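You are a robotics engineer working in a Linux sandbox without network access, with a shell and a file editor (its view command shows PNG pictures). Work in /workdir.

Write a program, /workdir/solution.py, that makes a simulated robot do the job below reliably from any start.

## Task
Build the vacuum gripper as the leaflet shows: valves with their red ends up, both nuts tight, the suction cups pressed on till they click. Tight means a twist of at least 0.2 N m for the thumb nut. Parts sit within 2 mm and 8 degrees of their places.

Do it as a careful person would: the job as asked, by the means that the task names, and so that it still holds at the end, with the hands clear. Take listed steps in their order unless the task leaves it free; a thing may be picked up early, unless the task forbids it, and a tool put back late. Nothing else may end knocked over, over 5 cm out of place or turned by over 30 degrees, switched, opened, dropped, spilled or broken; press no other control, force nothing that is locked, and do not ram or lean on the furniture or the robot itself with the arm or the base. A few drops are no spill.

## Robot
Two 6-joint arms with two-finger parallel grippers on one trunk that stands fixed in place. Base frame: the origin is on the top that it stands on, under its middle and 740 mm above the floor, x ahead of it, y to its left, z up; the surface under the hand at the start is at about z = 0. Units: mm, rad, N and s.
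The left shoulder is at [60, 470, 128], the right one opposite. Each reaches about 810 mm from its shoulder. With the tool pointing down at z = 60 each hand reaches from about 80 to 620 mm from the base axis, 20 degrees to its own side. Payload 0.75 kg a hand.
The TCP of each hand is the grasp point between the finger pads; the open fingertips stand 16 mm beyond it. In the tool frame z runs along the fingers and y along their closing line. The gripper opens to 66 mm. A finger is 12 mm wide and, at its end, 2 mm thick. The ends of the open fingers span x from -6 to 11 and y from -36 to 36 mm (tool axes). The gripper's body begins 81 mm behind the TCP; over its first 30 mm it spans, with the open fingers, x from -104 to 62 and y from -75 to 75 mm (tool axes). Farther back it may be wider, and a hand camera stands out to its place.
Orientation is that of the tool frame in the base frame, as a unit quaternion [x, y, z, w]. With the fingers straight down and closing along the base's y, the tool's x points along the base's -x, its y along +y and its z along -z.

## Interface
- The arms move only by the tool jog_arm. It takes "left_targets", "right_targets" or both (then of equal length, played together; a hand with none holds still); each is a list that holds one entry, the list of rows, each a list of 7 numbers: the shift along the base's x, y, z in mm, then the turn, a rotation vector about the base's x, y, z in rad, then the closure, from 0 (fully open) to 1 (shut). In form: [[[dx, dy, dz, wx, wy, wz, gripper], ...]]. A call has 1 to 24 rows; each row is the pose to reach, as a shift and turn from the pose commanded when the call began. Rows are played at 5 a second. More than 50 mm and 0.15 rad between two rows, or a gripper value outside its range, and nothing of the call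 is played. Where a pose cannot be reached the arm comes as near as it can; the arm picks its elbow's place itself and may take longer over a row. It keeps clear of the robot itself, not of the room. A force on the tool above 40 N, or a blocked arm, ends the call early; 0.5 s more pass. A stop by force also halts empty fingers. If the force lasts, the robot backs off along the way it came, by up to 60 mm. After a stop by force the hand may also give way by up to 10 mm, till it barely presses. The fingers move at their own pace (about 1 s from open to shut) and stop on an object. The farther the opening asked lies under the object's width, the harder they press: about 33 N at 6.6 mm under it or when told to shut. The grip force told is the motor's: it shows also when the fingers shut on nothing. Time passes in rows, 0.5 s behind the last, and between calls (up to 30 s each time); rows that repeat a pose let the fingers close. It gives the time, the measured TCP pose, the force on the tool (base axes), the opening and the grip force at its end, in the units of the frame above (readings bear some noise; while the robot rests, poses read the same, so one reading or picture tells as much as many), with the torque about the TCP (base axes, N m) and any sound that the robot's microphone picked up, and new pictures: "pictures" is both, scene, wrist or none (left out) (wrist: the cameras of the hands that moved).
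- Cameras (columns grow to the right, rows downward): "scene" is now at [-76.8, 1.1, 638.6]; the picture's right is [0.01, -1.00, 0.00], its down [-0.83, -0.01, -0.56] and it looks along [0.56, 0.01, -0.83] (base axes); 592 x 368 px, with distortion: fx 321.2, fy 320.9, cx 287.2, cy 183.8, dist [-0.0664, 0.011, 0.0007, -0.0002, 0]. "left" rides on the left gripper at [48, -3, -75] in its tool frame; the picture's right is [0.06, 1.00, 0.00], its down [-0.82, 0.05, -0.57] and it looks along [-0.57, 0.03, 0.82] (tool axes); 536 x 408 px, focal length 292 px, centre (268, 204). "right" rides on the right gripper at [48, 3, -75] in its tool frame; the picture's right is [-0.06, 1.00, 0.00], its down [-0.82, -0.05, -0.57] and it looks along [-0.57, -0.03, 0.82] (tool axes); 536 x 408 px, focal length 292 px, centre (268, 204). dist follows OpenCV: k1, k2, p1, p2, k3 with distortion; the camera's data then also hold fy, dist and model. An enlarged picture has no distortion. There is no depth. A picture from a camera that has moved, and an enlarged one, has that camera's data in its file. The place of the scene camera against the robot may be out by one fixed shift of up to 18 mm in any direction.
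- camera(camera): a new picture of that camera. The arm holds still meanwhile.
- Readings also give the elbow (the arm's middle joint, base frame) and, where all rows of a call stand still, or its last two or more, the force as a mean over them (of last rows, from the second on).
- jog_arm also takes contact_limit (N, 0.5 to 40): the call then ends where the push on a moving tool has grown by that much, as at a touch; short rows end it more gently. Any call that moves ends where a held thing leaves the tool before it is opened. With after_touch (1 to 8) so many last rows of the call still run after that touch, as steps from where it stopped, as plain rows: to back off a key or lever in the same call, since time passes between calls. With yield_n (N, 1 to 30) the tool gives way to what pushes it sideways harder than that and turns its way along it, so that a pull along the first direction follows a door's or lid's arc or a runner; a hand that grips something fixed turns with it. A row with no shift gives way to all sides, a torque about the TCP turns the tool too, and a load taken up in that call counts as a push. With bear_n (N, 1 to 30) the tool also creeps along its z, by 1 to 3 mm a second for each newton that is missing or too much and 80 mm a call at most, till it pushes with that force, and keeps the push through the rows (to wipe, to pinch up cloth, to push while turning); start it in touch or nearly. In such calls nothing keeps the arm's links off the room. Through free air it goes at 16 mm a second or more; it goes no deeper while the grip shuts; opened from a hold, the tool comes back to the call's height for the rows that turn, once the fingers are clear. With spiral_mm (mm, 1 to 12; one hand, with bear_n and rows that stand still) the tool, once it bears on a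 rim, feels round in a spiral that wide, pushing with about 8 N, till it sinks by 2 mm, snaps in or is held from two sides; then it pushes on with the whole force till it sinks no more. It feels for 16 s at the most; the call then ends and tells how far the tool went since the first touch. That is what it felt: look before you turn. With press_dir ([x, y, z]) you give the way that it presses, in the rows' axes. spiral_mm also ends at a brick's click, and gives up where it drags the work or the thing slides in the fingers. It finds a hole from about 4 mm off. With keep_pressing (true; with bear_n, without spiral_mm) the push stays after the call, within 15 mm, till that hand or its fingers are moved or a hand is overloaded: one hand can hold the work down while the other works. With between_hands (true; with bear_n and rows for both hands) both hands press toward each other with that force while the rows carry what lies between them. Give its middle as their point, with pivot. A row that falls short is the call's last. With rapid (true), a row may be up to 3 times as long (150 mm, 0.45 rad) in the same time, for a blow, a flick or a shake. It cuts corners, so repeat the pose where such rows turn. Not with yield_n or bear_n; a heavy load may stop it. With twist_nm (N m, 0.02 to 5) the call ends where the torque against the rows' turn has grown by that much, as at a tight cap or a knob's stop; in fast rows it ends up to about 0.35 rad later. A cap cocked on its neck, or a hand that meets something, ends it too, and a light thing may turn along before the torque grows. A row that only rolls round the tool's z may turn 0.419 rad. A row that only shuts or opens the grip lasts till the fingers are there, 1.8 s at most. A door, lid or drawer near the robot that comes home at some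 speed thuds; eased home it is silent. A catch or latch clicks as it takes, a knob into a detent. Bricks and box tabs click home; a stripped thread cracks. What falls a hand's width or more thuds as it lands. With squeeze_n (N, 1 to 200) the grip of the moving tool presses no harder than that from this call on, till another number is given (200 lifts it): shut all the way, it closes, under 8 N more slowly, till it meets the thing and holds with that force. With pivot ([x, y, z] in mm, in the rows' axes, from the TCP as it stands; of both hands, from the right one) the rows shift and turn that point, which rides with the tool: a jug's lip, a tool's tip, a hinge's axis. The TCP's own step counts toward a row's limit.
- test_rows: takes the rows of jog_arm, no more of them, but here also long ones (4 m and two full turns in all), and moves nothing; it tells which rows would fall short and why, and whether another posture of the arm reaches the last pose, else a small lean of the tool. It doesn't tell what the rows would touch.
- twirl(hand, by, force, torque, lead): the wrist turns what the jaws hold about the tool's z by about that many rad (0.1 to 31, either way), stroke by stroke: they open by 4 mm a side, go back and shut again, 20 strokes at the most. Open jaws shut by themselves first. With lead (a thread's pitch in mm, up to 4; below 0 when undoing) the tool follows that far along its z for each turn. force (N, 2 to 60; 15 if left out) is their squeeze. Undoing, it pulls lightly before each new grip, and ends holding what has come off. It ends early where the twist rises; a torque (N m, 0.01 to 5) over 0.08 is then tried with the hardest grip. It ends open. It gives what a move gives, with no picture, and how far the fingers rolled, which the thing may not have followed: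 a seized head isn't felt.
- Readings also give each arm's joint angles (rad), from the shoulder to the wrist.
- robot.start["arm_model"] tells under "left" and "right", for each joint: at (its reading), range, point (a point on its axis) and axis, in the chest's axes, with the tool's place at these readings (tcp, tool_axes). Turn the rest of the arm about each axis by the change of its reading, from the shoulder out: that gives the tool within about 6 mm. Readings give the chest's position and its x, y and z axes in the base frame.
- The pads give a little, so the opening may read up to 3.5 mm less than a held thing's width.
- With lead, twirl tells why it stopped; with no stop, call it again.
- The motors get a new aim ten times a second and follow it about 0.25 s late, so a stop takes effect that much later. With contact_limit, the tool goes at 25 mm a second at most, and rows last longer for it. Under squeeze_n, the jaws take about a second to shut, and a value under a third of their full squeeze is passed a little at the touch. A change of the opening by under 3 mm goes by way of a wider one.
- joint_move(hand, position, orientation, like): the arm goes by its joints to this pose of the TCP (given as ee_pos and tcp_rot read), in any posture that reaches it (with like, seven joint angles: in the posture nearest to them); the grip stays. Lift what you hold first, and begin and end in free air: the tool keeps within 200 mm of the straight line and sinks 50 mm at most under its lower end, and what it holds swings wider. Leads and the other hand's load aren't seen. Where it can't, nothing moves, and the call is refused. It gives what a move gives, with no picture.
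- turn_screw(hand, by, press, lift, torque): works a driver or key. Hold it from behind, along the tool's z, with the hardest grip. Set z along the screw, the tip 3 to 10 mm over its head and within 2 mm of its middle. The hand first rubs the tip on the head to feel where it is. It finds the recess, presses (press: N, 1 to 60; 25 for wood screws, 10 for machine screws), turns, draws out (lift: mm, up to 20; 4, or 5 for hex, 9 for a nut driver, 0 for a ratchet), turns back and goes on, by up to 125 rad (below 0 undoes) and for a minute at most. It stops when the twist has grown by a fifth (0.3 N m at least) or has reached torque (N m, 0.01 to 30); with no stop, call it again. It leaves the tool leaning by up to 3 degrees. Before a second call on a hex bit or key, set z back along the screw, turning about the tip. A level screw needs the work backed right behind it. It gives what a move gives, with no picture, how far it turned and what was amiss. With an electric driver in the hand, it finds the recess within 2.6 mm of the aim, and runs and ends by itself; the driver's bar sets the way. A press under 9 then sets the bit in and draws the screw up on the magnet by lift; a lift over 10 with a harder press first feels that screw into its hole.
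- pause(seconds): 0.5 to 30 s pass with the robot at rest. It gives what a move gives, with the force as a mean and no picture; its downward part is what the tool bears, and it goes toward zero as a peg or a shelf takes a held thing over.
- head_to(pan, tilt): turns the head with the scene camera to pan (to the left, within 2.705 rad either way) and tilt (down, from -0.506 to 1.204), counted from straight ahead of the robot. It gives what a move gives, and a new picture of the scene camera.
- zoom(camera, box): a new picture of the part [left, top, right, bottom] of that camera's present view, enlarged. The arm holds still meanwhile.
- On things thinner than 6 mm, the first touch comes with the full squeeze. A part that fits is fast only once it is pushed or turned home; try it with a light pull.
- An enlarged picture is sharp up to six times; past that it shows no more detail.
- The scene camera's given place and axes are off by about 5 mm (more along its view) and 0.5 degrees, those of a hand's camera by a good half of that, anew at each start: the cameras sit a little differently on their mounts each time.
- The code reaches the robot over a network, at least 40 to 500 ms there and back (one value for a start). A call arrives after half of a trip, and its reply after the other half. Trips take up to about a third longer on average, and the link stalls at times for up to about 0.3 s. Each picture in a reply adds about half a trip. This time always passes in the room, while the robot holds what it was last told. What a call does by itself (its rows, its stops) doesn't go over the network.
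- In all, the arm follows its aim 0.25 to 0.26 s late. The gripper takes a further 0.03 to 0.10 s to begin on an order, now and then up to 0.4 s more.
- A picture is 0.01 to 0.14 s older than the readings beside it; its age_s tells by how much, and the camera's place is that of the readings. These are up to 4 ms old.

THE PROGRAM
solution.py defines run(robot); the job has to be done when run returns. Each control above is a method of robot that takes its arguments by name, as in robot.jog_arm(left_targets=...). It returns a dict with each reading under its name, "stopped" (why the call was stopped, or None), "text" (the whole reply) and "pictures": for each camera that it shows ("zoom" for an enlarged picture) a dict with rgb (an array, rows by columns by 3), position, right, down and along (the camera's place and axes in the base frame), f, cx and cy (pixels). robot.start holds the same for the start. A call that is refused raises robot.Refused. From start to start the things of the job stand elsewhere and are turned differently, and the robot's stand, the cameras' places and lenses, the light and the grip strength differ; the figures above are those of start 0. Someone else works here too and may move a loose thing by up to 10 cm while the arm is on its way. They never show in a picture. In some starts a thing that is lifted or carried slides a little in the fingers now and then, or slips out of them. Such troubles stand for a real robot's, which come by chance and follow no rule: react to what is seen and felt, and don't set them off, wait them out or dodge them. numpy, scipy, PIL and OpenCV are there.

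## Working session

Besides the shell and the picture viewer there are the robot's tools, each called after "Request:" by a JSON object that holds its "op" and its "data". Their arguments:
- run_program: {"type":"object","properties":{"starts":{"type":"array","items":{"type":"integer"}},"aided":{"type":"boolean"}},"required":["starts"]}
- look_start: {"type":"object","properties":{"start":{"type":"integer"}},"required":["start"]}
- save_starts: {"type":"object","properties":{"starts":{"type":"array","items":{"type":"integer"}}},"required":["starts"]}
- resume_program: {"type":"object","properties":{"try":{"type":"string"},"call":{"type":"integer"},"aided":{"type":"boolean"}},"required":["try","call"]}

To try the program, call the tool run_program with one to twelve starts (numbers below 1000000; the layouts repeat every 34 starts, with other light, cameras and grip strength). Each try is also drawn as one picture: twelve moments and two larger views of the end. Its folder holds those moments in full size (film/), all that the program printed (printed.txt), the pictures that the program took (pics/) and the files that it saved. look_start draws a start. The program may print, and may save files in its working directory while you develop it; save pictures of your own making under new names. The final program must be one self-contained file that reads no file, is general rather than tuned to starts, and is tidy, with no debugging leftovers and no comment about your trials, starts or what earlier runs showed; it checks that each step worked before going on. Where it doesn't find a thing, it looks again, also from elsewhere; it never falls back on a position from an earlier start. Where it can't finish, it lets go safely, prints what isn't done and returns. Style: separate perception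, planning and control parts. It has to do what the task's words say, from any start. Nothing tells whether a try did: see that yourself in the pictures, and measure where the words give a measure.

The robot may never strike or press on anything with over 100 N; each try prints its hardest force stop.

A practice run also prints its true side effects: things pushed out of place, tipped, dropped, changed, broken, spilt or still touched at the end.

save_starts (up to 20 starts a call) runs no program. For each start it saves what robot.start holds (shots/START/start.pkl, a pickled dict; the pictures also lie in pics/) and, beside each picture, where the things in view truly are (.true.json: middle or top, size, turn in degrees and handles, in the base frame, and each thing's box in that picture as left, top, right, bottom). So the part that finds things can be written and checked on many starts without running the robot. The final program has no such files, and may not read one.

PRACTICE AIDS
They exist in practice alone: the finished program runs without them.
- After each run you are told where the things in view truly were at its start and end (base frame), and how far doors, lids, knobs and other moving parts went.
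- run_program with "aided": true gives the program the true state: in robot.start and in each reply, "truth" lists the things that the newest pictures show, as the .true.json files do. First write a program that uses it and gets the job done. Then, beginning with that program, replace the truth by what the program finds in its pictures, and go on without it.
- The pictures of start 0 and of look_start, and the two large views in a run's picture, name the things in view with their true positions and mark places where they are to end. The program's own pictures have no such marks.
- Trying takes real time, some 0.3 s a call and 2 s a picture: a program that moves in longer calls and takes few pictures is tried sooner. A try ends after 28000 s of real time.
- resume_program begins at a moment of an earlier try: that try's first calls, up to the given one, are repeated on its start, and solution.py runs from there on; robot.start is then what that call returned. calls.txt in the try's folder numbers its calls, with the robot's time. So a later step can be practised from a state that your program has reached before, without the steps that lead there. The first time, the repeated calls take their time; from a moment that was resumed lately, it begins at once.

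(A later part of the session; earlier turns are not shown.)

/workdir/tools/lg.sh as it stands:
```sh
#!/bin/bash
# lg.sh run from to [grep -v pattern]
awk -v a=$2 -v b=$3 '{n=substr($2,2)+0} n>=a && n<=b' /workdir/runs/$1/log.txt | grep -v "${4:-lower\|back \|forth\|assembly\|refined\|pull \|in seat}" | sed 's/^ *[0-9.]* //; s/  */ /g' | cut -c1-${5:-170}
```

Request:
{"op": "run_program", "data": {"starts": [2,4,6,5,9,10,11,12,13,14,15,16], "aided": true}}

```text
start 2: the program ran to its end; ended at 843 s after 522 calls; force stops 0; side effects: none; picture: runs/026_start2/film.png
truly, at the start (base frame, mm): gripper housing middle [277.0, -30.0, 24.0], turned -90.0 degrees; check valve middle [502.0, 9.0, 11.0], turned 70.0 degrees; check valve middle [399.0, 183.0, 11.0], turned 162.0 degrees; check valve middle [433.0, 221.0, 11.0], turned -59.0 degrees; check valve middle [374.0, 259.0, 11.0], turned 151.0 degrees; check valve middle [464.0, -12.0, 11.0], turned 107.0 degrees; check valve middle [514.0, 267.0, 11.0], turned -123.0 degrees; filter cartridge middle [334.0, 122.0, 11.0], turned 92.0 degrees; ejector cartridge middle [399.0, -33.0, 11.0], turned 0.0 degrees; fiber gasket middle [209.0, 267.0, 16.0], turned -70.0 degrees; cup plate middle [140.0, -280.0, 22.0], turned 5.0 degrees; thumb nut middle [453.0, 84.0, 10.0], turned 58.0 degrees; thumb nut middle [390.0, -323.0, 10.0], turned -11.0 degrees; large suction cup middle [480.0, -192.0, 18.0], turned 169.0 degrees; large suction cup middle [371.0, -203.0, 18.0], turned 122.0 degrees; large suction cup middle [495.0, -258.0, 18.0], turned 14.0 degrees
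truly, at the end (base frame, mm): gripper housing middle [277.0, -30.0, 24.0], turned -90.0 degrees; fiber gasket middle [267.0, -31.0, 32.0], turned -91.0 degrees; cup plate middle [267.0, -31.0, 45.0], turned 89.0 degrees; thumb nut middle [268.0, 75.0, 49.0], turned -177.0 degrees; thumb nut middle [267.0, -135.0, 49.0], turned 174.0 degrees; large suction cup middle [298.0, -99.0, 60.0], turned 168.0 degrees; large suction cup middle [234.0, -98.0, 60.0], turned 121.0 degrees; large suction cup middle [236.0, 38.0, 60.0], turned -1.0 degrees; large suction cup middle [300.0, 37.0, 60.0], turned -163.0 degrees; small suction cup middle [299.0, -31.0, 58.0], turned -169.0 degrees; small suction cup middle [235.0, -30.0, 58.0], turned 122.0 degrees; plate rest middle [235.0, -355.0, 7.0], turned -91.0 degrees; gasket rest middle [209.0, 267.0, 7.0], turned -70.0 degrees
The gripper is built.

start 4: the program ran to its end; ended at 990 s after 538 calls; force stops 0; side effects: none; picture: runs/026_start4/film.png
truly, at the start (base frame, mm): gripper housing middle [201.0, -1.0, 24.0], turned 177.0 degrees; check valve middle [372.0, -24.0, 11.0], turned 55.0 degrees; check valve middle [357.0, 114.0, 11.0], turned 91.0 degrees; check valve middle [458.0, 142.0, 11.0], turned 95.0 degrees; check valve middle [359.0, 244.0, 11.0], turned 136.0 degrees; check valve middle [479.0, 25.0, 11.0], turned 80.0 degrees; check valve middle [459.0, 259.0, 11.0], turned -36.0 degrees; filter cartridge middle [322.0, 157.0, 11.0], turned -31.0 degrees; ejector cartridge middle [483.0, 334.0, 11.0], turned 53.0 degrees; fiber gasket middle [175.0, 244.0, 16.0], turned -91.0 degrees; cup plate middle [304.0, -305.0, 26.0], turned -91.0 degrees; thumb nut middle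 [490.0, -65.0, 10.0], turned 78.0 degrees; thumb nut middle [497.0, -215.0, 10.0], turned -27.0 degrees; large suction cup middle [484.0, -344.0, 18.0], turned 78.0 degrees; large suction cup middle [138.0, -263.0, 18.0], turned 62.0 degrees; large suction cup middle [416.0, -342.0, 18.0], turned -82.0 degrees
truly, at the end (base frame, mm): gripper housing middle [201.0, 0.0, 24.0], turned 177.0 degrees; check valve middle [267.0, -27.0, 17.0], turned 126.0 degrees; check valve middle [135.0, 46.0, 17.0], turned 75.0 degrees; check valve middle [132.0, 6.0, 24.0], turned -4.0 degrees; check valve middle [271.0, 37.0, 17.0], turned 74.0 degrees; check valve middle [203.0, 42.0, 17.0], turned 32.0 degrees; check valve middle [132.0, -19.0, 17.0], turned -103.0 degrees; filter cartridge middle [240.0, 8.0, 17.0], turned -93.0 degrees; ejector cartridge middle [163.0, 12.0, 17.0], turned -4.0 degrees; fiber gasket middle [175.0, 244.0, 16.0], turned -91.0 degrees; cup plate middle [304.0, -305.0, 26.0], turned -91.0 degrees; thumb nut middle [490.0, -65.0, 10.0], turned 78.0 degrees; thumb nut middle [497.0, -215.0, 10.0], turned -27.0 degrees; large suction cup middle [484.0, -344.0, 18.0], turned 78.0 degrees; large suction cup middle [138.0, -263.0, 18.0], turned 62.0 degrees; large suction cup middle [416.0, -342.0, 18.0], turned -82.0 degrees
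Setback: the left arm was stopped: stopped in row 2 (left hand): the held thing left the tool; the commanded pose is now the measured one
Setback: a valve has slipped out of the left hand
Setback: a valve is nowhere to be seen
Setback: a valve isn't where it was seen
Setback: a valve is nowhere to be seen
Setback: a valve isn't where it was seen
Setback: a valve is nowhere to be seen
Setback: a valve is nowhere to be seen
Setback: a valve isn't where it was seen
Setback: a valve is nowhere to be seen
Not done: valve, gasket, cup plate, thumb nut, thumb nut, large cup, large cup, large cup, large cup, small cup, small cup

start 6: the program ran to its end; ended at 941 s after 507 calls; force stops 0; side effects: none; picture: runs/026_start6/film.png
truly, at the start (base frame, mm): gripper housing middle [245.0, -42.0, 24.0], turned 65.0 degrees; check valve middle [394.0, -141.0, 11.0], turned 81.0 degrees; check valve middle [128.0, 188.0, 11.0], turned 27.0 degrees; check valve middle [439.0, 223.0, 11.0], turned -104.0 degrees; check valve middle [476.0, -21.0, 11.0], turned 103.0 degrees; check valve middle [403.0, 92.0, 11.0], turned -32.0 degrees; check valve middle [512.0, 173.0, 11.0], turned 126.0 degrees; filter cartridge middle [440.0, 347.0, 11.0], turned 150.0 degrees; ejector cartridge middle [392.0, 207.0, 11.0], turned 94.0 degrees; fiber gasket middle [288.0, 240.0, 16.0], turned -92.0 degrees; cup plate middle [322.0, -348.0, 26.0], turned -77.0 degrees; thumb nut middle [495.0, 27.0, 10.0], turned 135.0 degrees; thumb nut middle [386.0, 161.0, 10.0], turned -18.0 degrees; large suction cup middle [469.0, -343.0, 18.0], turned -83.0 degrees; large suction cup middle [403.0, -1.0, 18.0], turned -3.0 degrees; large suction cup middle [425.0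, -68.0, 18.0], turned 5.0 degrees
truly, at the end (base frame, mm): gripper housing middle [247.0, -42.0, 24.0], turned 65.0 degrees; fiber gasket middle [257.0, -47.0, 32.0], turned -115.0 degrees; cup plate middle [256.0, -46.0, 45.0], turned -114.0 degrees; thumb nut middle [212.0, -141.0, 49.0], turned -109.0 degrees; thumb nut middle [300.0, 49.0, 49.0], turned 91.0 degrees; large suction cup middle [257.0, -121.0, 60.0], turned -63.0 degrees; large suction cup middle [255.0, 29.0, 60.0], turned -30.0 degrees; large suction cup middle [313.0, 3.0, 60.0], turned 29.0 degrees; large suction cup middle [199.0, -95.0, 60.0], turned 159.0 degrees; small suction cup middle [285.0, -59.0, 58.0], turned 113.0 degrees; small suction cup middle [227.0, -33.0, 58.0], turned 113.0 degrees; plate rest middle [322.0, -348.0, 7.0], turned -77.0 degrees; gasket rest middle [288.0, 240.0, 7.0], turned -92.0 degrees
The gripper is built.

start 5: the program ran to its end; ended at 989 s after 527 calls; force stops 0; side effects: none; picture: runs/026_start5/film.png
truly, at the start (base frame, mm): gripper housing middle [240.0, 10.0, 24.0], turned -90.0 degrees; check valve middle [422.0, -63.0, 11.0], turned -22.0 degrees; check valve middle [425.0, 99.0, 11.0], turned 174.0 degrees; check valve middle [101.0, 128.0, 11.0], turned -25.0 degrees; check valve middle [391.0, 211.0, 11.0], turned 38.0 degrees; check valve middle [414.0, 438.0, 11.0], turned 175.0 degrees; check valve middle [421.0, 339.0, 11.0], turned 99.0 degrees; filter cartridge middle [436.0, 146.0, 11.0], turned -43.0 degrees; ejector cartridge middle [407.0, 297.0, 11.0], turned -98.0 degrees; fiber gasket middle [241.0, 270.0, 16.0], turned -92.0 degrees; cup plate middle [252.0, -266.0, 26.0],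 turned -87.0 degrees; thumb nut middle [436.0, 198.0, 10.0], turned -110.0 degrees; thumb nut middle [82.0, -74.0, 10.0], turned -105.0 degrees; large suction cup middle [362.0, -314.0, 18.0], turned -22.0 degrees; large suction cup middle [490.0, -302.0, 18.0], turned -159.0 degrees; large suction cup middle [354.0, 64.0, 18.0], turned -29.0 degrees
truly, at the end (base frame, mm): gripper housing middle [242.0, 9.0, 24.0], turned -90.0 degrees; fiber gasket middle [232.0, 9.0, 32.0], turned -91.0 degrees; cup plate middle [233.0, 8.0, 45.0], turned -90.0 degrees; thumb nut middle [233.0, 114.0, 49.0], turned 28.0 degrees; thumb nut middle [231.0, -96.0, 49.0], turned -6.0 degrees; large suction cup middle [200.0, -59.0, 60.0], turned 22.0 degrees; large suction cup middle [201.0, 77.0, 60.0], turned -99.0 degrees; large suction cup middle [265.0, 76.0, 60.0], turned -29.0 degrees; large suction cup middle [264.0, -60.0, 60.0], turned 122.0 degrees; small suction cup middle [201.0, 9.0, 58.0], turned -83.0 degrees; small suction cup middle [265.0, 8.0, 58.0], turned 150.0 degrees; gasket rest middle [241.0, 270.0, 7.0], turned -92.0 degrees; plate rest middle [252.0, -266.0, 7.0], turned -87.0 degrees; parts carton middle [637.0, 440.0, 32.0], turned -90.0 degrees; parts bin middle [625.0, 440.0, 38.0], turned -92.0 degrees; parts carton middle [637.0, -540.0, 32.0], turned -87.0 degrees
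The gripper is built.

start 9: the program ran to its end; ended at 482 s after 317 calls; force stops 0; side effects: none; picture: runs/026_start9/film.png
truly, at the start (base frame, mm): gripper housing middle [196.0, -84.0, 24.0], turned -5.0 degrees; check valve middle [185.0, 50.0, 11.0], turned -33.0 degrees; check valve middle [355.0, -82.0, 11.0], turned -7.0 degrees; check valve middle [360.0, 20.0, 11.0], turned 143.0 degrees; check valve middle [463.0, 339.0, 11.0], turned -166.0 degrees; check valve middle [279.0, 94.0, 11.0], turned 109.0 degrees; check valve middle [455.0, 91.0, 11.0], turned -18.0 degrees; filter cartridge middle [414.0, 138.0, 11.0], turned 79.0 degrees; ejector cartridge middle [429.0, -3.0, 11.0], turned 17.0 degrees; fiber gasket middle [278.0, 265.0, 16.0], turned -101.0 degrees; cup plate middle [317.0, -422.0, 26.0], turned -110.0 degrees; thumb nut middle [227.0, 58.0, 10.0], turned 13.0 degrees; thumb nut middle [363.0, -141.0, 10.0], turned -63.0 degrees; large suction cup middle [490.0, 33.0, 18.0], turned 16.0 degrees; large suction cup middle [425.0, -224.0, 18.0], turned -2.0 degrees; large suction cup middle [440.0, -158.0, 18.0], turned 117.0 degrees
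truly, at the end (base frame, mm): gripper housing middle [195.0, -85.0, 24.0], turned -4.0 degrees; check valve middle [124.0, -122.0, 17.0], turned 34.0 degrees; check valve middle [260.0, -131.0, 17.0], turned 139.0 degrees; check valve middle [197.0, -64.0, 17.0], turned -53.0 degrees; filter cartridge middle [156.0, -93.0, 17.0], turned 31.0 degrees; ejector cartridge middle [232.0, -97.0, 17.0], turned -4.0 degrees; fiber gasket middle [194.0, -94.0, 32.0], turned 176.0 degrees; cup plate middle [194.0, -94.0, 45.0], turned -4.0 degrees; thumb nut middle [90.0, -88.0, 56.0], turned -109.0 degrees; thumb nut middle [363.0, -141.0, 10.0], turned -63.0 degrees; large suction cup middle [490.0, 33.0, 18.0], turned 16.0 degrees; large suction cup middle [425.0, -224.0, 18.0], turned -2.0 degrees; large suction cup middle [440.0, -158.0, 18.0], turned 117.0 degrees; large suction cup middle [509.0, -296.0, 18.0], turned -77.0 degrees; small suction cup middle [571.0, -295.0, 16.0], turned -9.0 degrees; small suction cup middle [359.0, -33.0, 16.0], turned -177.0 degrees
Setback: row 1 steps farther than a row can; nothing moved
Setback: there is no room to turn a nut
Setback: there is no room to turn a nut
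Setback: there is no room to turn a nut
Setback: there is no room to turn a nut
Setback: there is no room to turn a nut
Setback: there is no room to turn a nut
Setback: there is no room to turn a nut
Not done: tightening a nut, thumb nut, thumb nut, large cup, large cup, large cup, large cup, small cup, small cup

start 10: the program ran to its end; ended at 1005 s after 488 calls; force stops 0; side effects: none; picture: runs/026_start10/film.png
truly, at the start (base frame, mm): gripper housing middle [240.0, 69.0, 24.0], turned -99.0 degrees; check valve middle [432.0, 50.0, 11.0], turned -152.0 degrees; check valve middle [550.0, 371.0, 11.0], turned 148.0 degrees; check valve middle [438.0, 227.0, 11.0], turned 83.0 degrees; check valve middle [434.0, 90.0, 11.0], turned 116.0 degrees; check valve middle [519.0, 274.0, 11.0], turned 165.0 degrees; check valve middle [388.0, 233.0, 11.0], turned 44.0 degrees; filter cartridge middle [380.0, 503.0, 11.0], turned -158.0 degrees; ejector cartridge middle [429.0, 395.0, 11.0], turned 119.0 degrees; fiber gasket middle [270.0, 366.0, 16.0], turned -96.0 degrees; cup plate middle [167.0, -220.0, 20.0], turned 67.0 degrees; thumb nut middle [506.0, 190.0, 10.0], turned 90.0 degrees; thumb nut middle [365.0, -189.0, 10.0], turned 162.0 degrees; large suction cup middle [500.0, 17.0, 18.0], turned 11.0 degrees; large suction cup middle [575.0, -220.0, 18.0], turned 78.0 degrees; large suction cup middle [482.0, -96.0, 18.0], turned 112.0 degrees
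truly, at the end (base frame, mm): gripper housing middle [240.0, 68.0, 24.0], turned -99.0 degrees; check valve middle [272.0, 132.0, 17.0], turned 169.0 degrees; check valve middle [262.0, 65.0, 17.0], turned 125.0 degrees; check valve middle [199.0, 74.0, 17.0], turned 90.0 degrees; check valve middle [88.0, -72.0, 8.0], turned 108.0 degrees; check valve middle [209.0, 142.0, 17.0], turned 141.0 degrees; check valve middle [188.0, 8.0, 17.0], turned 65.0 degrees; filter cartridge middle [236.0, 107.0, 17.0], turned 134.0 degrees; ejector cartridge middle [224.0, 33.0, 17.0], turned 81.0 degrees; fiber gasket middle [270.0, 366.0, 16.0], turned -96.0 degrees; cup plate middle [167.0, -220.0, 20.0], turned 67.0 degrees; thumb nut middle [506.0, 190.0, 10.0], turned 90.0 degrees; thumb nut middle [365.0, -189.0, 10.0], turned 162.0 degrees; large suction cup middle [500.0, 17.0, 18.0], turned 11.0 degrees; large suction cup middle [575.0, -220.0, 18.0], turned 78.0 degrees; large suction cup middle [482.0, -96.0, 18.0], turned 112.0 degrees
Setback: the left arm was stopped: stopped in row 10 (left hand): the held thing left the tool; the commanded pose is now the measured one
Setback: a valve has slipped out of the left hand
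Setback: a valve isn't where it was seen
Setback: a valve isn't where it was seen
Setback: a valve isn't where it was seen
Setback: a valve is nowhere to be seen
Setback: a valve isn't where it was seen
Setback: a valve isn't where it was seen
Setback: a valve is nowhere to be seen
Setback: a valve is nowhere to be seen
Not done: valve, gasket, cup plate, thumb nut, thumb nut, large cup, large cup, large cup, large cup, small cup, small cup

start 11: the program ran to its end; ended at 279 s after 117 calls; force stops 0; side effects: none; picture: runs/026_start11/film.png
truly, at the start (base frame, mm): gripper housing middle [165.0, 66.0, 24.0], turned 84.0 degrees; check valve middle [491.0, 314.0, 11.0], turned -118.0 degrees; check valve middle [335.0, 161.0, 11.0], turned -12.0 degrees; check valve middle [427.0, 191.0, 11.0], turned 89.0 degrees; check valve middle [298.0, 145.0, 11.0], turned 148.0 degrees; check valve middle [445.0, -37.0, 11.0], turned 22.0 degrees; check valve middle [396.0, 115.0, 11.0], turned -166.0 degrees; filter cartridge middle [450.0, 83.0, 11.0], turned 84.0 degrees; ejector cartridge middle [622.0, 307.0, 11.0], turned -158.0 degrees; fiber gasket middle [279.0, 359.0, 16.0], turned -83.0 degrees; cup plate middle [157.0, -256.0, 21.0], turned 9.0 degrees; thumb nut middle [380.0, -87.0, 10.0], turned 150.0 degrees; thumb nut middle [384.0, 376.0, 10.0], turned 94.0 degrees; large suction cup middle [370.0, -332.0, 18.0], turned -173.0 degrees; large suction cup middle [423.0, -174.0, 18.0], turned -153.0 degrees; large suction cup middle [397.0, -19.0, 18.0], turned 97.0 degrees
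truly, at the end (base frame, mm): gripper housing middle [165.0, 66.0, 24.0], turned 84.0 degrees; check valve middle [491.0, 314.0, 11.0], turned -118.0 degrees; check valve middle [335.0, 161.0, 11.0], turned -12.0 degrees; check valve middle [427.0, 191.0, 11.0], turned 89.0 degrees; check valve middle [298.0, 145.0, 11.0], turned 148.0 degrees; check valve middle [445.0, -37.0, 11.0], turned 22.0 degrees; check valve middle [396.0, 115.0, 11.0], turned -166.0 degrees; filter cartridge middle [450.0, 83.0, 11.0], turned 84.0 degrees; ejector cartridge middle [681.0, 309.0, 11.0], turned -154.0 degrees; fiber gasket middle [279.0, 359.0, 16.0], turned -83.0 degrees; cup plate middle [157.0, -256.0, 21.0], turned 9.0 degrees; thumb nut middle [380.0, -87.0, 10.0], turned 150.0 degrees; thumb nut middle [384.0, 376.0, 10.0], turned 94.0 degrees; large suction cup middle [370.0, -332.0, 18.0], turned -173.0 degrees; large suction cup middle [423.0, -174.0, 18.0], turned -153.0 degrees; large suction cup middle [397.0, -19.0, 18.0], turned 97.0 degrees
Setback: a ejector isn't where it was seen
Setback: no hand can take the ejector where it is
Setback: no hand can take the ejector where it is
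Setback: no hand can take the ejector where it is
Setback: no hand can take the ejector where it is
Setback: no hand can take the ejector where it is
Setback: no hand can take the ejector where it is
Setback: no hand can take the ejector where it is
Not done: ejector, filter, valve, valve, valve, valve, valve, valve, gasket, cup plate, thumb nut, thumb nut, large cup, large cup, large cup, large cup, small cup, small cup

start 12: the program ran to its end; ended at 658 s after 397 calls; force stops 3, the hardest at 47 N; side effects: none; picture: runs/026_start12/film.png
truly, at the start (base frame, mm): gripper housing middle [254.0, -42.0, 24.0], turned 15.0 degrees; check valve middle [451.0, 190.0, 11.0], turned 179.0 degrees; check valve middle [549.0, 286.0, 11.0], turned -105.0 degrees; check valve middle [392.0, 163.0, 11.0], turned 44.0 degrees; check valve middle [460.0, 96.0, 11.0], turned -67.0 degrees; check valve middle [435.0, 293.0, 11.0], turned -131.0 degrees; check valve middle [476.0, 236.0, 11.0], turned -50.0 degrees; filter cartridge middle [434.0, 241.0, 11.0], turned 109.0 degrees; ejector cartridge middle [307.0, 413.0, 11.0], turned 91.0 degrees; fiber gasket middle [282.0, 225.0, 16.0], turned -90.0 degrees; cup plate middle [163.0, -289.0, 21.0], turned 150.0 degrees; thumb nut middle [174.0, 113.0, 10.0], turned 160.0 degrees; thumb nut middle [489.0, -223.0, 10.0], turned -129.0 degrees; large suction cup middle [495.0, -137.0, 18.0], turned -81.0 degrees; large suction cup middle [401.0, -232.0, 18.0], turned 107.0 degrees; large suction cup middle [385.0, -457.0, 18.0], turned -146.0 degrees
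truly, at the end (base frame, mm): gripper housing middle [284.0, -102.0, 32.0], turned 49.0 degrees; fiber gasket middle [293.0, -107.0, 39.0], turned -131.0 degrees; cup plate middle [293.0, -107.0, 53.0], turned -131.0 degrees; thumb nut middle [224.0, -186.0, 69.0], turned 42.0 degrees; thumb nut middle [489.0, -223.0, 10.0], turned -129.0 degrees; large suction cup middle [495.0, -137.0, 18.0], turned -81.0 degrees; large suction cup middle [401.0, -232.0, 18.0], turned 107.0 degrees; large suction cup middle [385.0, -457.0, 18.0], turned -146.0 degrees; large suction cup middle [457.0, -7.0, 18.0], turned 100.0 degrees; small suction cup middle [441.0, -329.0, 16.0], turned -24.0 degrees; small suction cup middle [507.0, -423.0, 16.0], turned -62.0 degrees; plate rest middle [213.0, -282.0, 7.0], turned -79.0 degrees; gasket rest middle [282.0, 225.0, 7.0], turned -90.0 degrees
Setback: a nut hasn't gone down its stud
Setback: the assembly isn't where it was
Setback: the right arm was stopped: stopped in row 15 (right hand): the held thing left the tool; the commanded pose is now the measured one
Setback: a thumb nut has slipped out of the right hand
Setback: the assembly isn't where it was
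Setback: the right arm was stopped: stopped in row 15 (right hand): the held thing left the tool; the commanded pose is now the measured one
Setback: a thumb nut has slipped out of the right hand
Setback: the right arm was stopped: stopped in row 1 (right hand): the force on the tool passed its limit at 42 N (the readings are from after the stop); the commanded pose is now the measured one
Setback: the right arm was stopped: stopped in row 1 (right hand): the force on the tool passed its limit at 47 N (the readings are from after the stop); the commanded pose is now the measured one
Setback: the right arm was stopped: stopped in row 1 (right hand): the force on the tool passed its limit at 42 N (the readings are from after the stop); the commanded pose is now the measured one
Not done: thumb nut, thumb nut, large cup, large cup, large cup, large cup, small cup, small cup

start 13: the program ran to its end; ended at 756 s after 526 calls; force stops 0; side effects: none; picture: runs/026_start13/film.png
truly, at the start (base frame, mm): gripper housing middle [223.0, -52.0, 24.0], turned -173.0 degrees; check valve middle [474.0, 198.0, 11.0], turned 112.0 degrees; check valve middle [433.0, 357.0, 11.0], turned -146.0 degrees; check valve middle [287.0, 63.0, 11.0], turned 103.0 degrees; check valve middle [354.0, 106.0, 11.0], turned 103.0 degrees; check valve middle [509.0, 155.0, 11.0], turned -21.0 degrees; check valve middle [408.0, 203.0, 11.0], turned 61.0 degrees; filter cartridge middle [421.0, 144.0, 11.0], turned 96.0 degrees; ejector cartridge middle [338.0, 68.0, 11.0], turned -84.0 degrees; fiber gasket middle [293.0, 281.0, 16.0], turned -88.0 degrees; cup plate middle [230.0, -306.0, 24.0], turned -123.0 degrees; thumb nut middle [165.0, 160.0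, 10.0], turned 61.0 degrees; thumb nut middle [441.0, -280.0, 10.0], turned -94.0 degrees; large suction cup middle [413.0, -125.0, 18.0], turned 22.0 degrees; large suction cup middle [486.0, 22.0, 18.0], turned 109.0 degrees; large suction cup middle [424.0, -58.0, 18.0], turned 180.0 degrees
truly, at the end (base frame, mm): gripper housing middle [222.0, -50.0, 24.0], turned -174.0 degrees; fiber gasket middle [222.0, -41.0, 32.0], turned -174.0 degrees; cup plate middle [221.0, -41.0, 45.0], turned -174.0 degrees; thumb nut middle [117.0, -51.0, 49.0], turned -167.0 degrees; thumb nut middle [326.0, -30.0, 49.0], turned 32.0 degrees; large suction cup middle [292.0, -66.0, 60.0], turned 27.0 degrees; large suction cup middle [150.0, -16.0, 60.0], turned 82.0 degrees; large suction cup middle [285.0, -2.0, 60.0], turned -160.0 degrees; large suction cup middle [157.0, -79.0, 60.0], turned -73.0 degrees; small suction cup middle [218.0, -9.0, 58.0], turned -15.0 degrees; small suction cup middle [224.0, -73.0, 58.0], turned 96.0 degrees; plate rest middle [290.0, -338.0, 7.0], turned -98.0 degrees; gasket rest middle [293.0, 281.0, 7.0], turned -88.0 degrees
The gripper is built.

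start 14: the program ran to its end; ended at 870 s after 551 calls; force stops 0; side effects: none; picture: runs/026_start14/film.png
truly, at the start (base frame, mm): gripper housing middle [274.0, 57.0, 24.0], turned -106.0 degrees; check valve middle [535.0, 499.0, 11.0], turned -24.0 degrees; check valve middle [420.0, 151.0, 11.0], turned -112.0 degrees; check valve middle [323.0, 217.0, 11.0], turned 76.0 degrees; check valve middle [424.0, 344.0, 11.0], turned -62.0 degrees; check valve middle [296.0, -134.0, 11.0], turned 170.0 degrees; check valve middle [139.0, 225.0, 11.0], turned -161.0 degrees; filter cartridge middle [576.0, 340.0, 11.0], turned 162.0 degrees; ejector cartridge middle [460.0, 478.0, 11.0], turned -73.0 degrees; fiber gasket middle [290.0, 367.0, 16.0], turned -87.0 degrees; cup plate middle [104.0, -281.0, 23.0], turned 174.0 degrees; thumb nut middle [441.0, 229.0, 10.0], turned -175.0 degrees; thumb nut middle [422.0, 61.0, 10.0], turned 71.0 degrees; large suction cup middle [550.0, 257.0, 18.0], turned 66.0 degrees; large suction cup middle [409.0, -160.0, 18.0], turned -175.0 degrees; large suction cup middle [553.0, -273.0, 18.0], turned -87.0 degrees
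truly, at the end (base frame, mm): gripper housing middle [273.0, 56.0, 24.0], turned -107.0 degrees; fiber gasket middle [264.0, 58.0, 32.0], turned -107.0 degrees; cup plate middle [264.0, 58.0, 45.0], turned 73.0 degrees; thumb nut middle [294.0, 159.0, 49.0], turned -46.0 degrees; thumb nut middle [233.0, -42.0, 49.0], turned -174.0 degrees; large suction cup middle [314.0, 114.0, 60.0], turned 20.0 degrees; large suction cup middle [214.0, 2.0, 60.0], turned -146.0 degrees; large suction cup middle [253.0, 133.0, 60.0], turned -44.0 degrees; large suction cup middle [275.0, -16.0, 60.0], turned 13.0 degrees; small suction cup middle [295.0, 49.0, 58.0], turned 148.0 degrees; small suction cup middle [233.0, 67.0, 58.0], turned -88.0 degrees; gasket rest middle [290.0, 367.0, 7.0], turned -87.0 degrees; plate rest middle [172.0, -214.0, 7.0], turned -88.0 degrees
Setback: a valve isn't where it was seen
The gripper is built.

start 15: the program ran to its end; ended at 765 s after 512 calls; force stops 0; side effects: none; picture: runs/026_start15/film.png
truly, at the start (base frame, mm): gripper housing middle [220.0, -67.0, 24.0], turned -88.0 degrees; check valve middle [326.0, 47.0, 11.0], turned -80.0 degrees; check valve middle [396.0, -51.0, 11.0], turned -143.0 degrees; check valve middle [393.0, 315.0, 11.0], turned -93.0 degrees; check valve middle [88.0, 86.0, 11.0], turned 112.0 degrees; check valve middle [333.0, 94.0, 11.0], turned 124.0 degrees; check valve middle [331.0, 0.0, 11.0], turned 42.0 degrees; filter cartridge middle [83.0, 19.0, 11.0], turned -178.0 degrees; ejector cartridge middle [439.0, 164.0, 11.0], turned -18.0 degrees; fiber gasket middle [229.0, 259.0, 16.0], turned -92.0 degrees; cup plate middle [235.0, -325.0, 26.0],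 turned -90.0 degrees; thumb nut middle [397.0, -4.0, 10.0], turned 96.0 degrees; thumb nut middle [474.0, 33.0, 10.0], turned -36.0 degrees; large suction cup middle [440.0, -386.0, 18.0], turned 123.0 degrees; large suction cup middle [456.0, -307.0, 18.0], turned 152.0 degrees; large suction cup middle [433.0, 110.0, 18.0], turned 0.0 degrees
truly, at the end (base frame, mm): gripper housing middle [220.0, -65.0, 24.0], turned -89.0 degrees; fiber gasket middle [211.0, -65.0, 32.0], turned -89.0 degrees; cup plate middle [211.0, -66.0, 45.0], turned -88.0 degrees; thumb nut middle [213.0, -171.0, 49.0], turned -118.0 degrees; thumb nut middle [207.0, 39.0, 49.0], turned 88.0 degrees; large suction cup middle [241.0, 3.0, 60.0], turned -176.0 degrees; large suction cup middle [244.0, -133.0, 60.0], turned -178.0 degrees; large suction cup middle [177.0, 1.0, 60.0], turned -29.0 degrees; large suction cup middle [180.0, -135.0, 60.0], turned 170.0 degrees; small suction cup middle [179.0, -67.0, 58.0], turned -55.0 degrees; small suction cup middle [243.0, -65.0, 58.0], turned 135.0 degrees; plate rest middle [235.0, -325.0, 7.0], turned -90.0 degrees; gasket rest middle [229.0, 259.0, 7.0], turned -92.0 degrees; parts carton middle [637.0, 390.0, 32.0], turned -90.0 degrees; parts bin middle [625.0, 390.0, 38.0], turned -92.0 degrees; parts carton middle [637.0, 520.0, 32.0], turned -85.0 degrees
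The gripper is built.

start 16: the program ran to its end; ended at 901 s after 519 calls; force stops 0; side effects: none; picture: runs/026_start16/film.png
truly, at the start (base frame, mm): gripper housing middle [233.0, 40.0, 24.0], turned 55.0 degrees; check valve middle [427.0, 19.0, 11.0], turned -112.0 degrees; check valve middle [581.0, 357.0, 11.0], turned 163.0 degrees; check valve middle [466.0, 53.0, 11.0], turned 126.0 degrees; check valve middle [425.0, 80.0, 11.0], turned 66.0 degrees; check valve middle [516.0, 203.0, 11.0], turned -130.0 degrees; check valve middle [400.0, 352.0, 11.0], turned -112.0 degrees; filter cartridge middle [431.0, 179.0, 11.0], turned 159.0 degrees; ejector cartridge middle [433.0, 279.0, 11.0], turned 22.0 degrees; fiber gasket middle [285.0, 345.0, 16.0], turned -90.0 degrees; cup plate middle [158.0, -208.0, 17.0], turned -6.0 degrees; thumb nut middle [165.0, 277.0, 10.0], turned -114.0 degrees; thumb nut middle [381.0, 248.0, 10.0], turned 19.0 degrees; large suction cup middle [371.0, -237.0, 18.0], turned -109.0 degrees; large suction cup middle [412.0, -338.0, 18.0], turned 119.0 degrees; large suction cup middle [412.0, -157.0, 18.0], turned -86.0 degrees
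truly, at the end (base frame, mm): gripper housing middle [232.0, 41.0, 24.0], turned 54.0 degrees; fiber gasket middle [239.0, 36.0, 32.0], turned -125.0 degrees; cup plate middle [239.0, 35.0, 45.0], turned 54.0 degrees; thumb nut middle [179.0, -50.0, 49.0], turned -4.0 degrees; thumb nut middle [301.0, 121.0, 49.0], turned 132.0 degrees; large suction cup middle [173.0, -1.0, 60.0], turned -26.0 degrees; large suction cup middle [253.0, 109.0, 60.0], turned 180.0 degrees; large suction cup middle [225.0, -39.0, 60.0], turned -62.0 degrees; large suction cup middle [305.0, 71.0, 60.0], turned 54.0 degrees; small suction cup middle [265.0, 16.0, 58.0], turned 50.0 degrees; small suction cup middle [213.0, 54.0, 58.0], turned -136.0 degrees; gasket rest middle [285.0, 345.0, 7.0], turned -90.0 degrees; plate rest middle [203.0, -231.0, 7.0], turned -92.0 degrees
The gripper is built.
```

```bash
cd /workdir
tools/lg.sh 026_start12 255 345 "lower\|refined\|in seat" 200 | head -60
```

```text
#257 stand [ 96.29 191.31] [ 215.05 -282.09 0.26] 279 337
#257 stand [ 95.85 192.76] [280.11 225.81 0.4 ] 283 337
#257 survey thu85 thu77 lar93 lar93 lar91 lar90 sma78 sma75 2 4
#257 FETCH thumb nut left tilt 0 27 7.0 upright [173. 114. 10.] seat [-105. 0.]
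#259 seen [-1.13 0.65 0.39 -0. -0. -0. ] upright 1.0
#262 gripped 26.2 [ 0.1 0.18 -0.01]
#262 DELIVER thumb nut seat [154. -78. 39.] lean 0 tool 0 1
#265 held thumb nut [-1.22 0.03 -0.85] [-0. -0.48 0. ] 60 60
#265 assembly [-0.65 0.21 1.36] -0.21 102 110
#270 nut set [0.04 0.38 6.72] [-1.0, 4.3, 9.0] -2.4 2.4
#272 pulled 1.91 -10.9
#274 back [-1.46 -0.42 -9.66] lean 0.6
#276 forth [ 0.38 3.86 -10.18] lean 1.6 turned 4.8 twist 0.05 [-1.0, -0.2, -8.9] 24.1
#278 back [-1.4 1.85 1.66] lean 0.8
#280 forth [ 2.6 -0.43 2.29] lean 0.2 turned 9.6 twist 0.06 [0.2, 5.4, -2.2] 22.8
#282 back [-24.87 -3.82 6.32] lean 0.7
#283 SETBACK a nut hasn't gone down its stud []
#290 stand [ 96.29 191.31] [ 213.35 -272.44 -0.15] 283 315
#290 stand [ 95.85 192.76] [280.11 225.82 0.38] 283 337
#290 survey thu96 thu75 lar94 lar93 lar91 lar90 sma78 sma75 2 4
#293 FETCH thumb nut right tilt 0 27 7.0 upright [ 151. -114. 56.] seat [-105. 0.]
#295 seen [-0.35 1.2 -0.96 -0.03 -0.04 0. ] upright 1.0
#298 gripped 25.8 [ 0.67 -0.72 0.28]
#298 DELIVER thumb nut seat [ 151. -113. 39.] lean 0 tool 0 1
#301 held thumb nut [-1.45 -0.02 2.7 ] [0. 0.75 0. ] 58 58
#301 assembly [-6.13 -5.1 5.19] 0.49 73 80
#301 DELIVER thumb nut seat [ 145. -118. 39.] lean 0 tool 1 2
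#303 held thumb nut [-0.59 -0.02 1.04] [ 0. 0.06 -0. ] 61 62
#303 assembly [-0.16 -0.65 4.55] 0.14 71 80
#303 DELIVER thumb nut seat [ 144. -119. 39.] lean 0 tool 1 3
#305 held thumb nut [-0.22 -0.01 0.36] [ 0. -0.38 -0. ] 61 62
#305 assembly [-1.82 2.54 0.48] -1.02 30 84
#305 SETBACK the assembly isn't where it was []
#306 [jog_arm] stopped in row 15 (right hand): the held thing left the tool; the commanded pose is now the measured one stopped in row 15 (right hand): the held thing left the tool; the commanded pose
#306 SETBACK the right arm was stopped: stopped in row 15 (right hand): the held thing left the tool; the commanded pose is now the measured one []
#306 LOST thumb nut [ 219.01 -160.93 158.26]
#313 stand [ 95.37 190.5 ] [ 215.24 -282.34 -0.15] 208 233
#313 stand [ 95.81 192.88] [280.18 225.82 0.35] 284 337
#313 survey thu96 thu80 lar94 lar93 lar91 lar90 sma78 sma75 2 4
#315 FETCH thumb nut right tilt 0 27 7.0 upright [ 184. -138. 49.] seat [-105. 0.]
#317 seen [-6.56 -8.64 13.39 -0.21 -0.16 -0. ] upright 1.0
#317 FETCH thumb nut right tilt 0 27 7.0 upright [ 177. -147. 63.] seat [-105. 0.]
#319 seen [-0.13 -0.48 1.62 0.03 -0.04 0. ] upright 0.99
#323 gripped 26.6 [-0.3 -0.56 -0.1 ]
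#323 DELIVER thumb nut seat [ 177. -149. 39.] lean 0 tool 0 1
#326 held thumb nut [0.17 0.05 2.57] [-0. 0.67 0. ] 63 63
#326 assembly [-7.43 -2.82 0.84] -0.29 38 77
#326 SETBACK the assembly isn't where it was []
#327 [jog_arm] stopped in row 15 (right hand): the held thing left the tool; the commanded pose is now the measured one stopped in row 15 (right hand): the held thing left the tool; the commanded pose
#327 SETBACK the right arm was stopped: stopped in row 15 (right hand): the held thing left the tool; the commanded pose is now the measured one []
#327 LOST thumb nut [ 236.84 -190.57 145.82]
#334 stand [ 96.78 190.56] [ 212.9 -284.08 -0.17] 199 233
#334 stand [ 95.81 192.76] [280.09 225.81 0.38] 282 337
#334 survey thu95 thu81 lar93 lar93 lar91 lar90 sma78 sma75 2 4
#336 FETCH thumb nut right tilt 0 27 7.0 upright [ 228. -175. 49.] seat [-105. 0.]
#338 seen [ -7.92 -11.06 8. 0. 0. 0. ] upright 0.45
#338 FETCH thumb nut right tilt 0 27 7.0 upright [ 220. -186. 57.] seat [-105. 0.]
#340 seen [ 3.69 8.28 -8. 0. 0. 0. ] upright 0.47
#340 FETCH thumb nut right tilt 0 27 7.0 upright [ 224. -178. 49.] seat [-105. 0.]
#342 seen [-3.08 0.55 0. 0. 0. 0. ] upright 0.48
```

```bash
cd /workdir && tools/lg.sh 026_start9 255 300 "lower\|refined\|in seat\|stand" 200 | head -30; echo; tools/lg.sh 026_start11 30 70 "lower\|refined\|in seat\|stand" 200 | head -12
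```

```text
#262 seated True ('cup plate', [2.9, -0.2, 0.0], 0)
#267 survey thu85 thu77 lar94 lar93 lar92 lar91 sma83 sma71 2 4
#267 FETCH thumb nut right tilt 0 27 7.0 upright [225. 59. 10.] seat [-105. 0.]
#269 seen [-1.33 -0.36 0.27 0. 0. 0.01] upright 1.0
#274 gripped 26.4 [-0.93 -0.61 -0.21]
#274 DELIVER thumb nut seat [ 88. -85. 39.] lean 0 tool 0 1
#276 held thumb nut [0.03 0.06 0.95] [-0. 0.05 -0. ] 60 61
#276 assembly [-0.35 0.4 1.33] 0.03 54 61
#283 nut set [-0.04 -0.31 7.5 ] [-0.6, -10.4, 10.9] -0.4 2.4
#285 pulled 0.13 -13.0
#286 SETBACK row 1 steps farther than a row can; nothing moved []
#292 survey thu94 thu77 lar94 lar93 lar92 lar91 sma84 sma71 2 4
#292 SETBACK there is no room to turn a nut []
#296 survey thu94 thu77 lar94 lar93 lar92 lar91 sma84 sma71 2 4
#296 SETBACK there is no room to turn a nut []
#300 survey thu95 thu78 lar94 lar93 lar92 lar92 sma83 sma71 2 4
#300 SETBACK there is no room to turn a nut []

#33 scene [ 0.12 -0.1 -0.48 -0.03 0.46 -0.1 ] 742 790
#33 survey gas98 cup96 fil91 val82 val81 val80 val76 val75 val68 thu82 thu66 lar94 lar93 lar92 lar90 sma92 sma68 1 4
#61 FETCH ejector left tilt 32 18 7.0 upright [632. 301. 11.] seat [38. 0.]
#63 seen [ 1.93 -15.08 0. 0. 0. 0. ] upright 0.42
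#63 FETCH ejector left tilt 32 18 7.0 upright [634. 286. 11.] seat [38. 0.]
#65 seen [ 1.37 2.56 9.69 -85.68 -28.51 5.08] lying 0.6
#65 FETCH ejector left tilt 47 18 7.0 lying [631. 299. 10.] seat [38. 0.]
#67 SETBACK a ejector isn't where it was seen []
```

```bash
cd /workdir && tools/lg.sh 026_start12 265 283 "zzz" 200; for f in runs/026_start*/log.txt; do grep -A2 "pulled" $f | grep "back\|pulled" | sed 's/^ *[0-9.]* //; s/  */ /g' | tr '\n' ' ' | cut -c1-260; echo; done
```

```text
#265 held thumb nut [-1.22 0.03 -0.85] [-0. -0.48 0. ] 60 60
#265 assembly [-0.65 0.21 1.36] -0.21 102 110
#267 lower [-0.59 0.2 10.68] [1.1, -9.6, 0.7] 26.2 0
#268 lower [-0.26 0.31 7.53] [1.7, -8.3, 0.0] 26.2 0
#269 lower [-0.01 0.64 6.73] [-0.1, -3.4, 3.7] 26.2 1
#270 lower [0.04 0.38 6.72] [-1.0, 4.3, 9.0] 26.2 2
#270 nut set [0.04 0.38 6.72] [-1.0, 4.3, 9.0] -2.4 2.4
#272 pulled 1.91 -10.9
#274 back [-1.46 -0.42 -9.66] lean 0.6
#276 forth [ 0.38 3.86 -10.18] lean 1.6 turned 4.8 twist 0.05 [-1.0, -0.2, -8.9] 24.1
#278 back [-1.4 1.85 1.66] lean 0.8
#280 forth [ 2.6 -0.43 2.29] lean 0.2 turned 9.6 twist 0.06 [0.2, 5.4, -2.2] 22.8
#282 back [-24.87 -3.82 6.32] lean 0.7
#283 SETBACK a nut hasn't gone down its stud []


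#272 pulled 1.91 -10.9 #274 back [-1.46 -0.42 -9.66] lean 0.6 

#283 pulled 2.96 -14.1 #284 pulled 0.91 -14.0 #291 back [-0.78 0.44 -6.3 ] lean 0.7 #355 pulled 0.14 -11.8 #357 back [ 2.06 0.08 -3.86] lean 0.8 

#325 pulled 2.5 -14.2 #327 back [-0.3 -3.01 -0.62] lean 0.4 #379 pulled 1.55 -13.1 #381 back [ 2.18 -1.61 0.51] lean 0.3 

#274 pulled 0.21 -14.2 #276 back [1.32 2.13 2.63] lean 0.3 #334 pulled 1.75 -14.3 #336 back [-0.37 -2.03 -0.65] lean 0.4 

#293 pulled -0.03 -13.8 #295 back [-1.39 -0.08 -1.88] lean 0.5 #354 pulled 0.26 -14.0 #356 back [ 4.62 -0.45 5.16] lean 0.1 

#312 pulled 1.89 -13.9 #314 back [-0.04 -1.62 1.26] lean 0.6 #376 pulled 0.73 -14.7 #378 back [0.35 1.45 0.75] lean 0.6 


#284 pulled 0.07 -13.2 #286 back [ 2.57 1.31 -0.07] lean 0.6 #349 pulled 0.93 -14.1 #351 back [ 2.31 -2.76 2.62] lean 0.3 

#284 pulled 0.76 -14.2 #286 back [ 2.81 -1.58 4.32] lean 0.9 #347 pulled 1.68 -14.5 #349 back [1.24 1.91 0.65] lean 0.4 

#285 pulled 0.13 -13.0 
```

```bash
cd /workdir && tools/lg.sh 026_start11 33 80 "zzz" 160 | head -24; ls runs/026_start11/o_00[3-7]*; python - <<'E'
import cv2,numpy as np,glob
d='runs/026_start11/'
a=cv2.imread(d+'o_0033_survey.jpg')[:408,150:686]
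fs=sorted(glob.glob(d+'o_006*'))
ims=[a]+[cv2.imread(f) for f in fs if 'survey' not in f][:4]+[cv2.imread(sorted(glob.glob(d+'o_*survey*'))[1])[:408,150:686]]
print(fs)
cv2.imwrite('v/a.png',np.vstack([np.hstack(ims[:3]),np.hstack((ims+[ims[0]*0]*3)[3:6])]))
E
```

```text
#33 scene [ 0.12 -0.1 -0.48 -0.03 0.46 -0.1 ] 742 790
#33 stand [74.12 92.39] [ 232.03 -176.42 0.01] 44 255
#33 survey gas98 cup96 fil91 val82 val81 val80 val76 val75 val68 thu82 thu66 lar94 lar93 lar92 lar90 sma92 sma68 1 4
#61 FETCH ejector left tilt 32 18 7.0 upright [632. 301. 11.] seat [38. 0.]
#63 refined [2. 0.92 0.81] 82 193
#63 seen [ 1.93 -15.08 0. 0. 0. 0. ] upright 0.42
#63 FETCH ejector left tilt 32 18 7.0 upright [634. 286. 11.] seat [38. 0.]
#65 refined [ 2.32 -3.48 -6.31] 55 91
#65 seen [ 1.37 2.56 9.69 -85.68 -28.51 5.08] lying 0.6
#65 FETCH ejector left tilt 47 18 7.0 lying [631. 299. 10.] seat [38. 0.]
#67 refined [ 0. 0. -0.] 0 145
#67 refined [ 0. 0. -0.] 0 145
#67 SETBACK a ejector isn't where it was seen []
#72 stand [69.87 92.56] [ 231.56 -176.4 0.02] 44 255
#72 survey gas98 cup96 fil86 val81 val81 val80 val76 val75 val68 thu84 thu65 lar95 lar93 lar92 lar90 sma92 sma68 1 4
#74 SETBACK no hand can take the ejector where it is []
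#79 stand [70.01 92.56] [ 232.47 -176.43 -0.02] 44 255
#79 survey gas98 cup96 fil94 val81 val81 val80 val76 val76 val68 thu84 thu66 lar94 lar93 lar92 lar90 sma92 sma68 1 4
runs/026_start11/o_0033_survey.jpg
runs/026_start11/o_0063_sight_ejector.jpg
runs/026_start11/o_0065_sight_ejector.jpg
runs/026_start11/o_0067_missing_ejector.jpg
runs/026_start11/o_0067_sight_ejector.jpg
runs/026_start11/o_0072_survey.jpg
runs/026_start11/o_0079_survey.jpg
['runs/026_start11/o_0063_sight_ejector.jpg', 'runs/026_start11/o_0065_sight_ejector.jpg', 'runs/026_start11/o_0067_missing_ejector.jpg', 'runs/026_start11/o_0067_sight_ejector.jpg']
```

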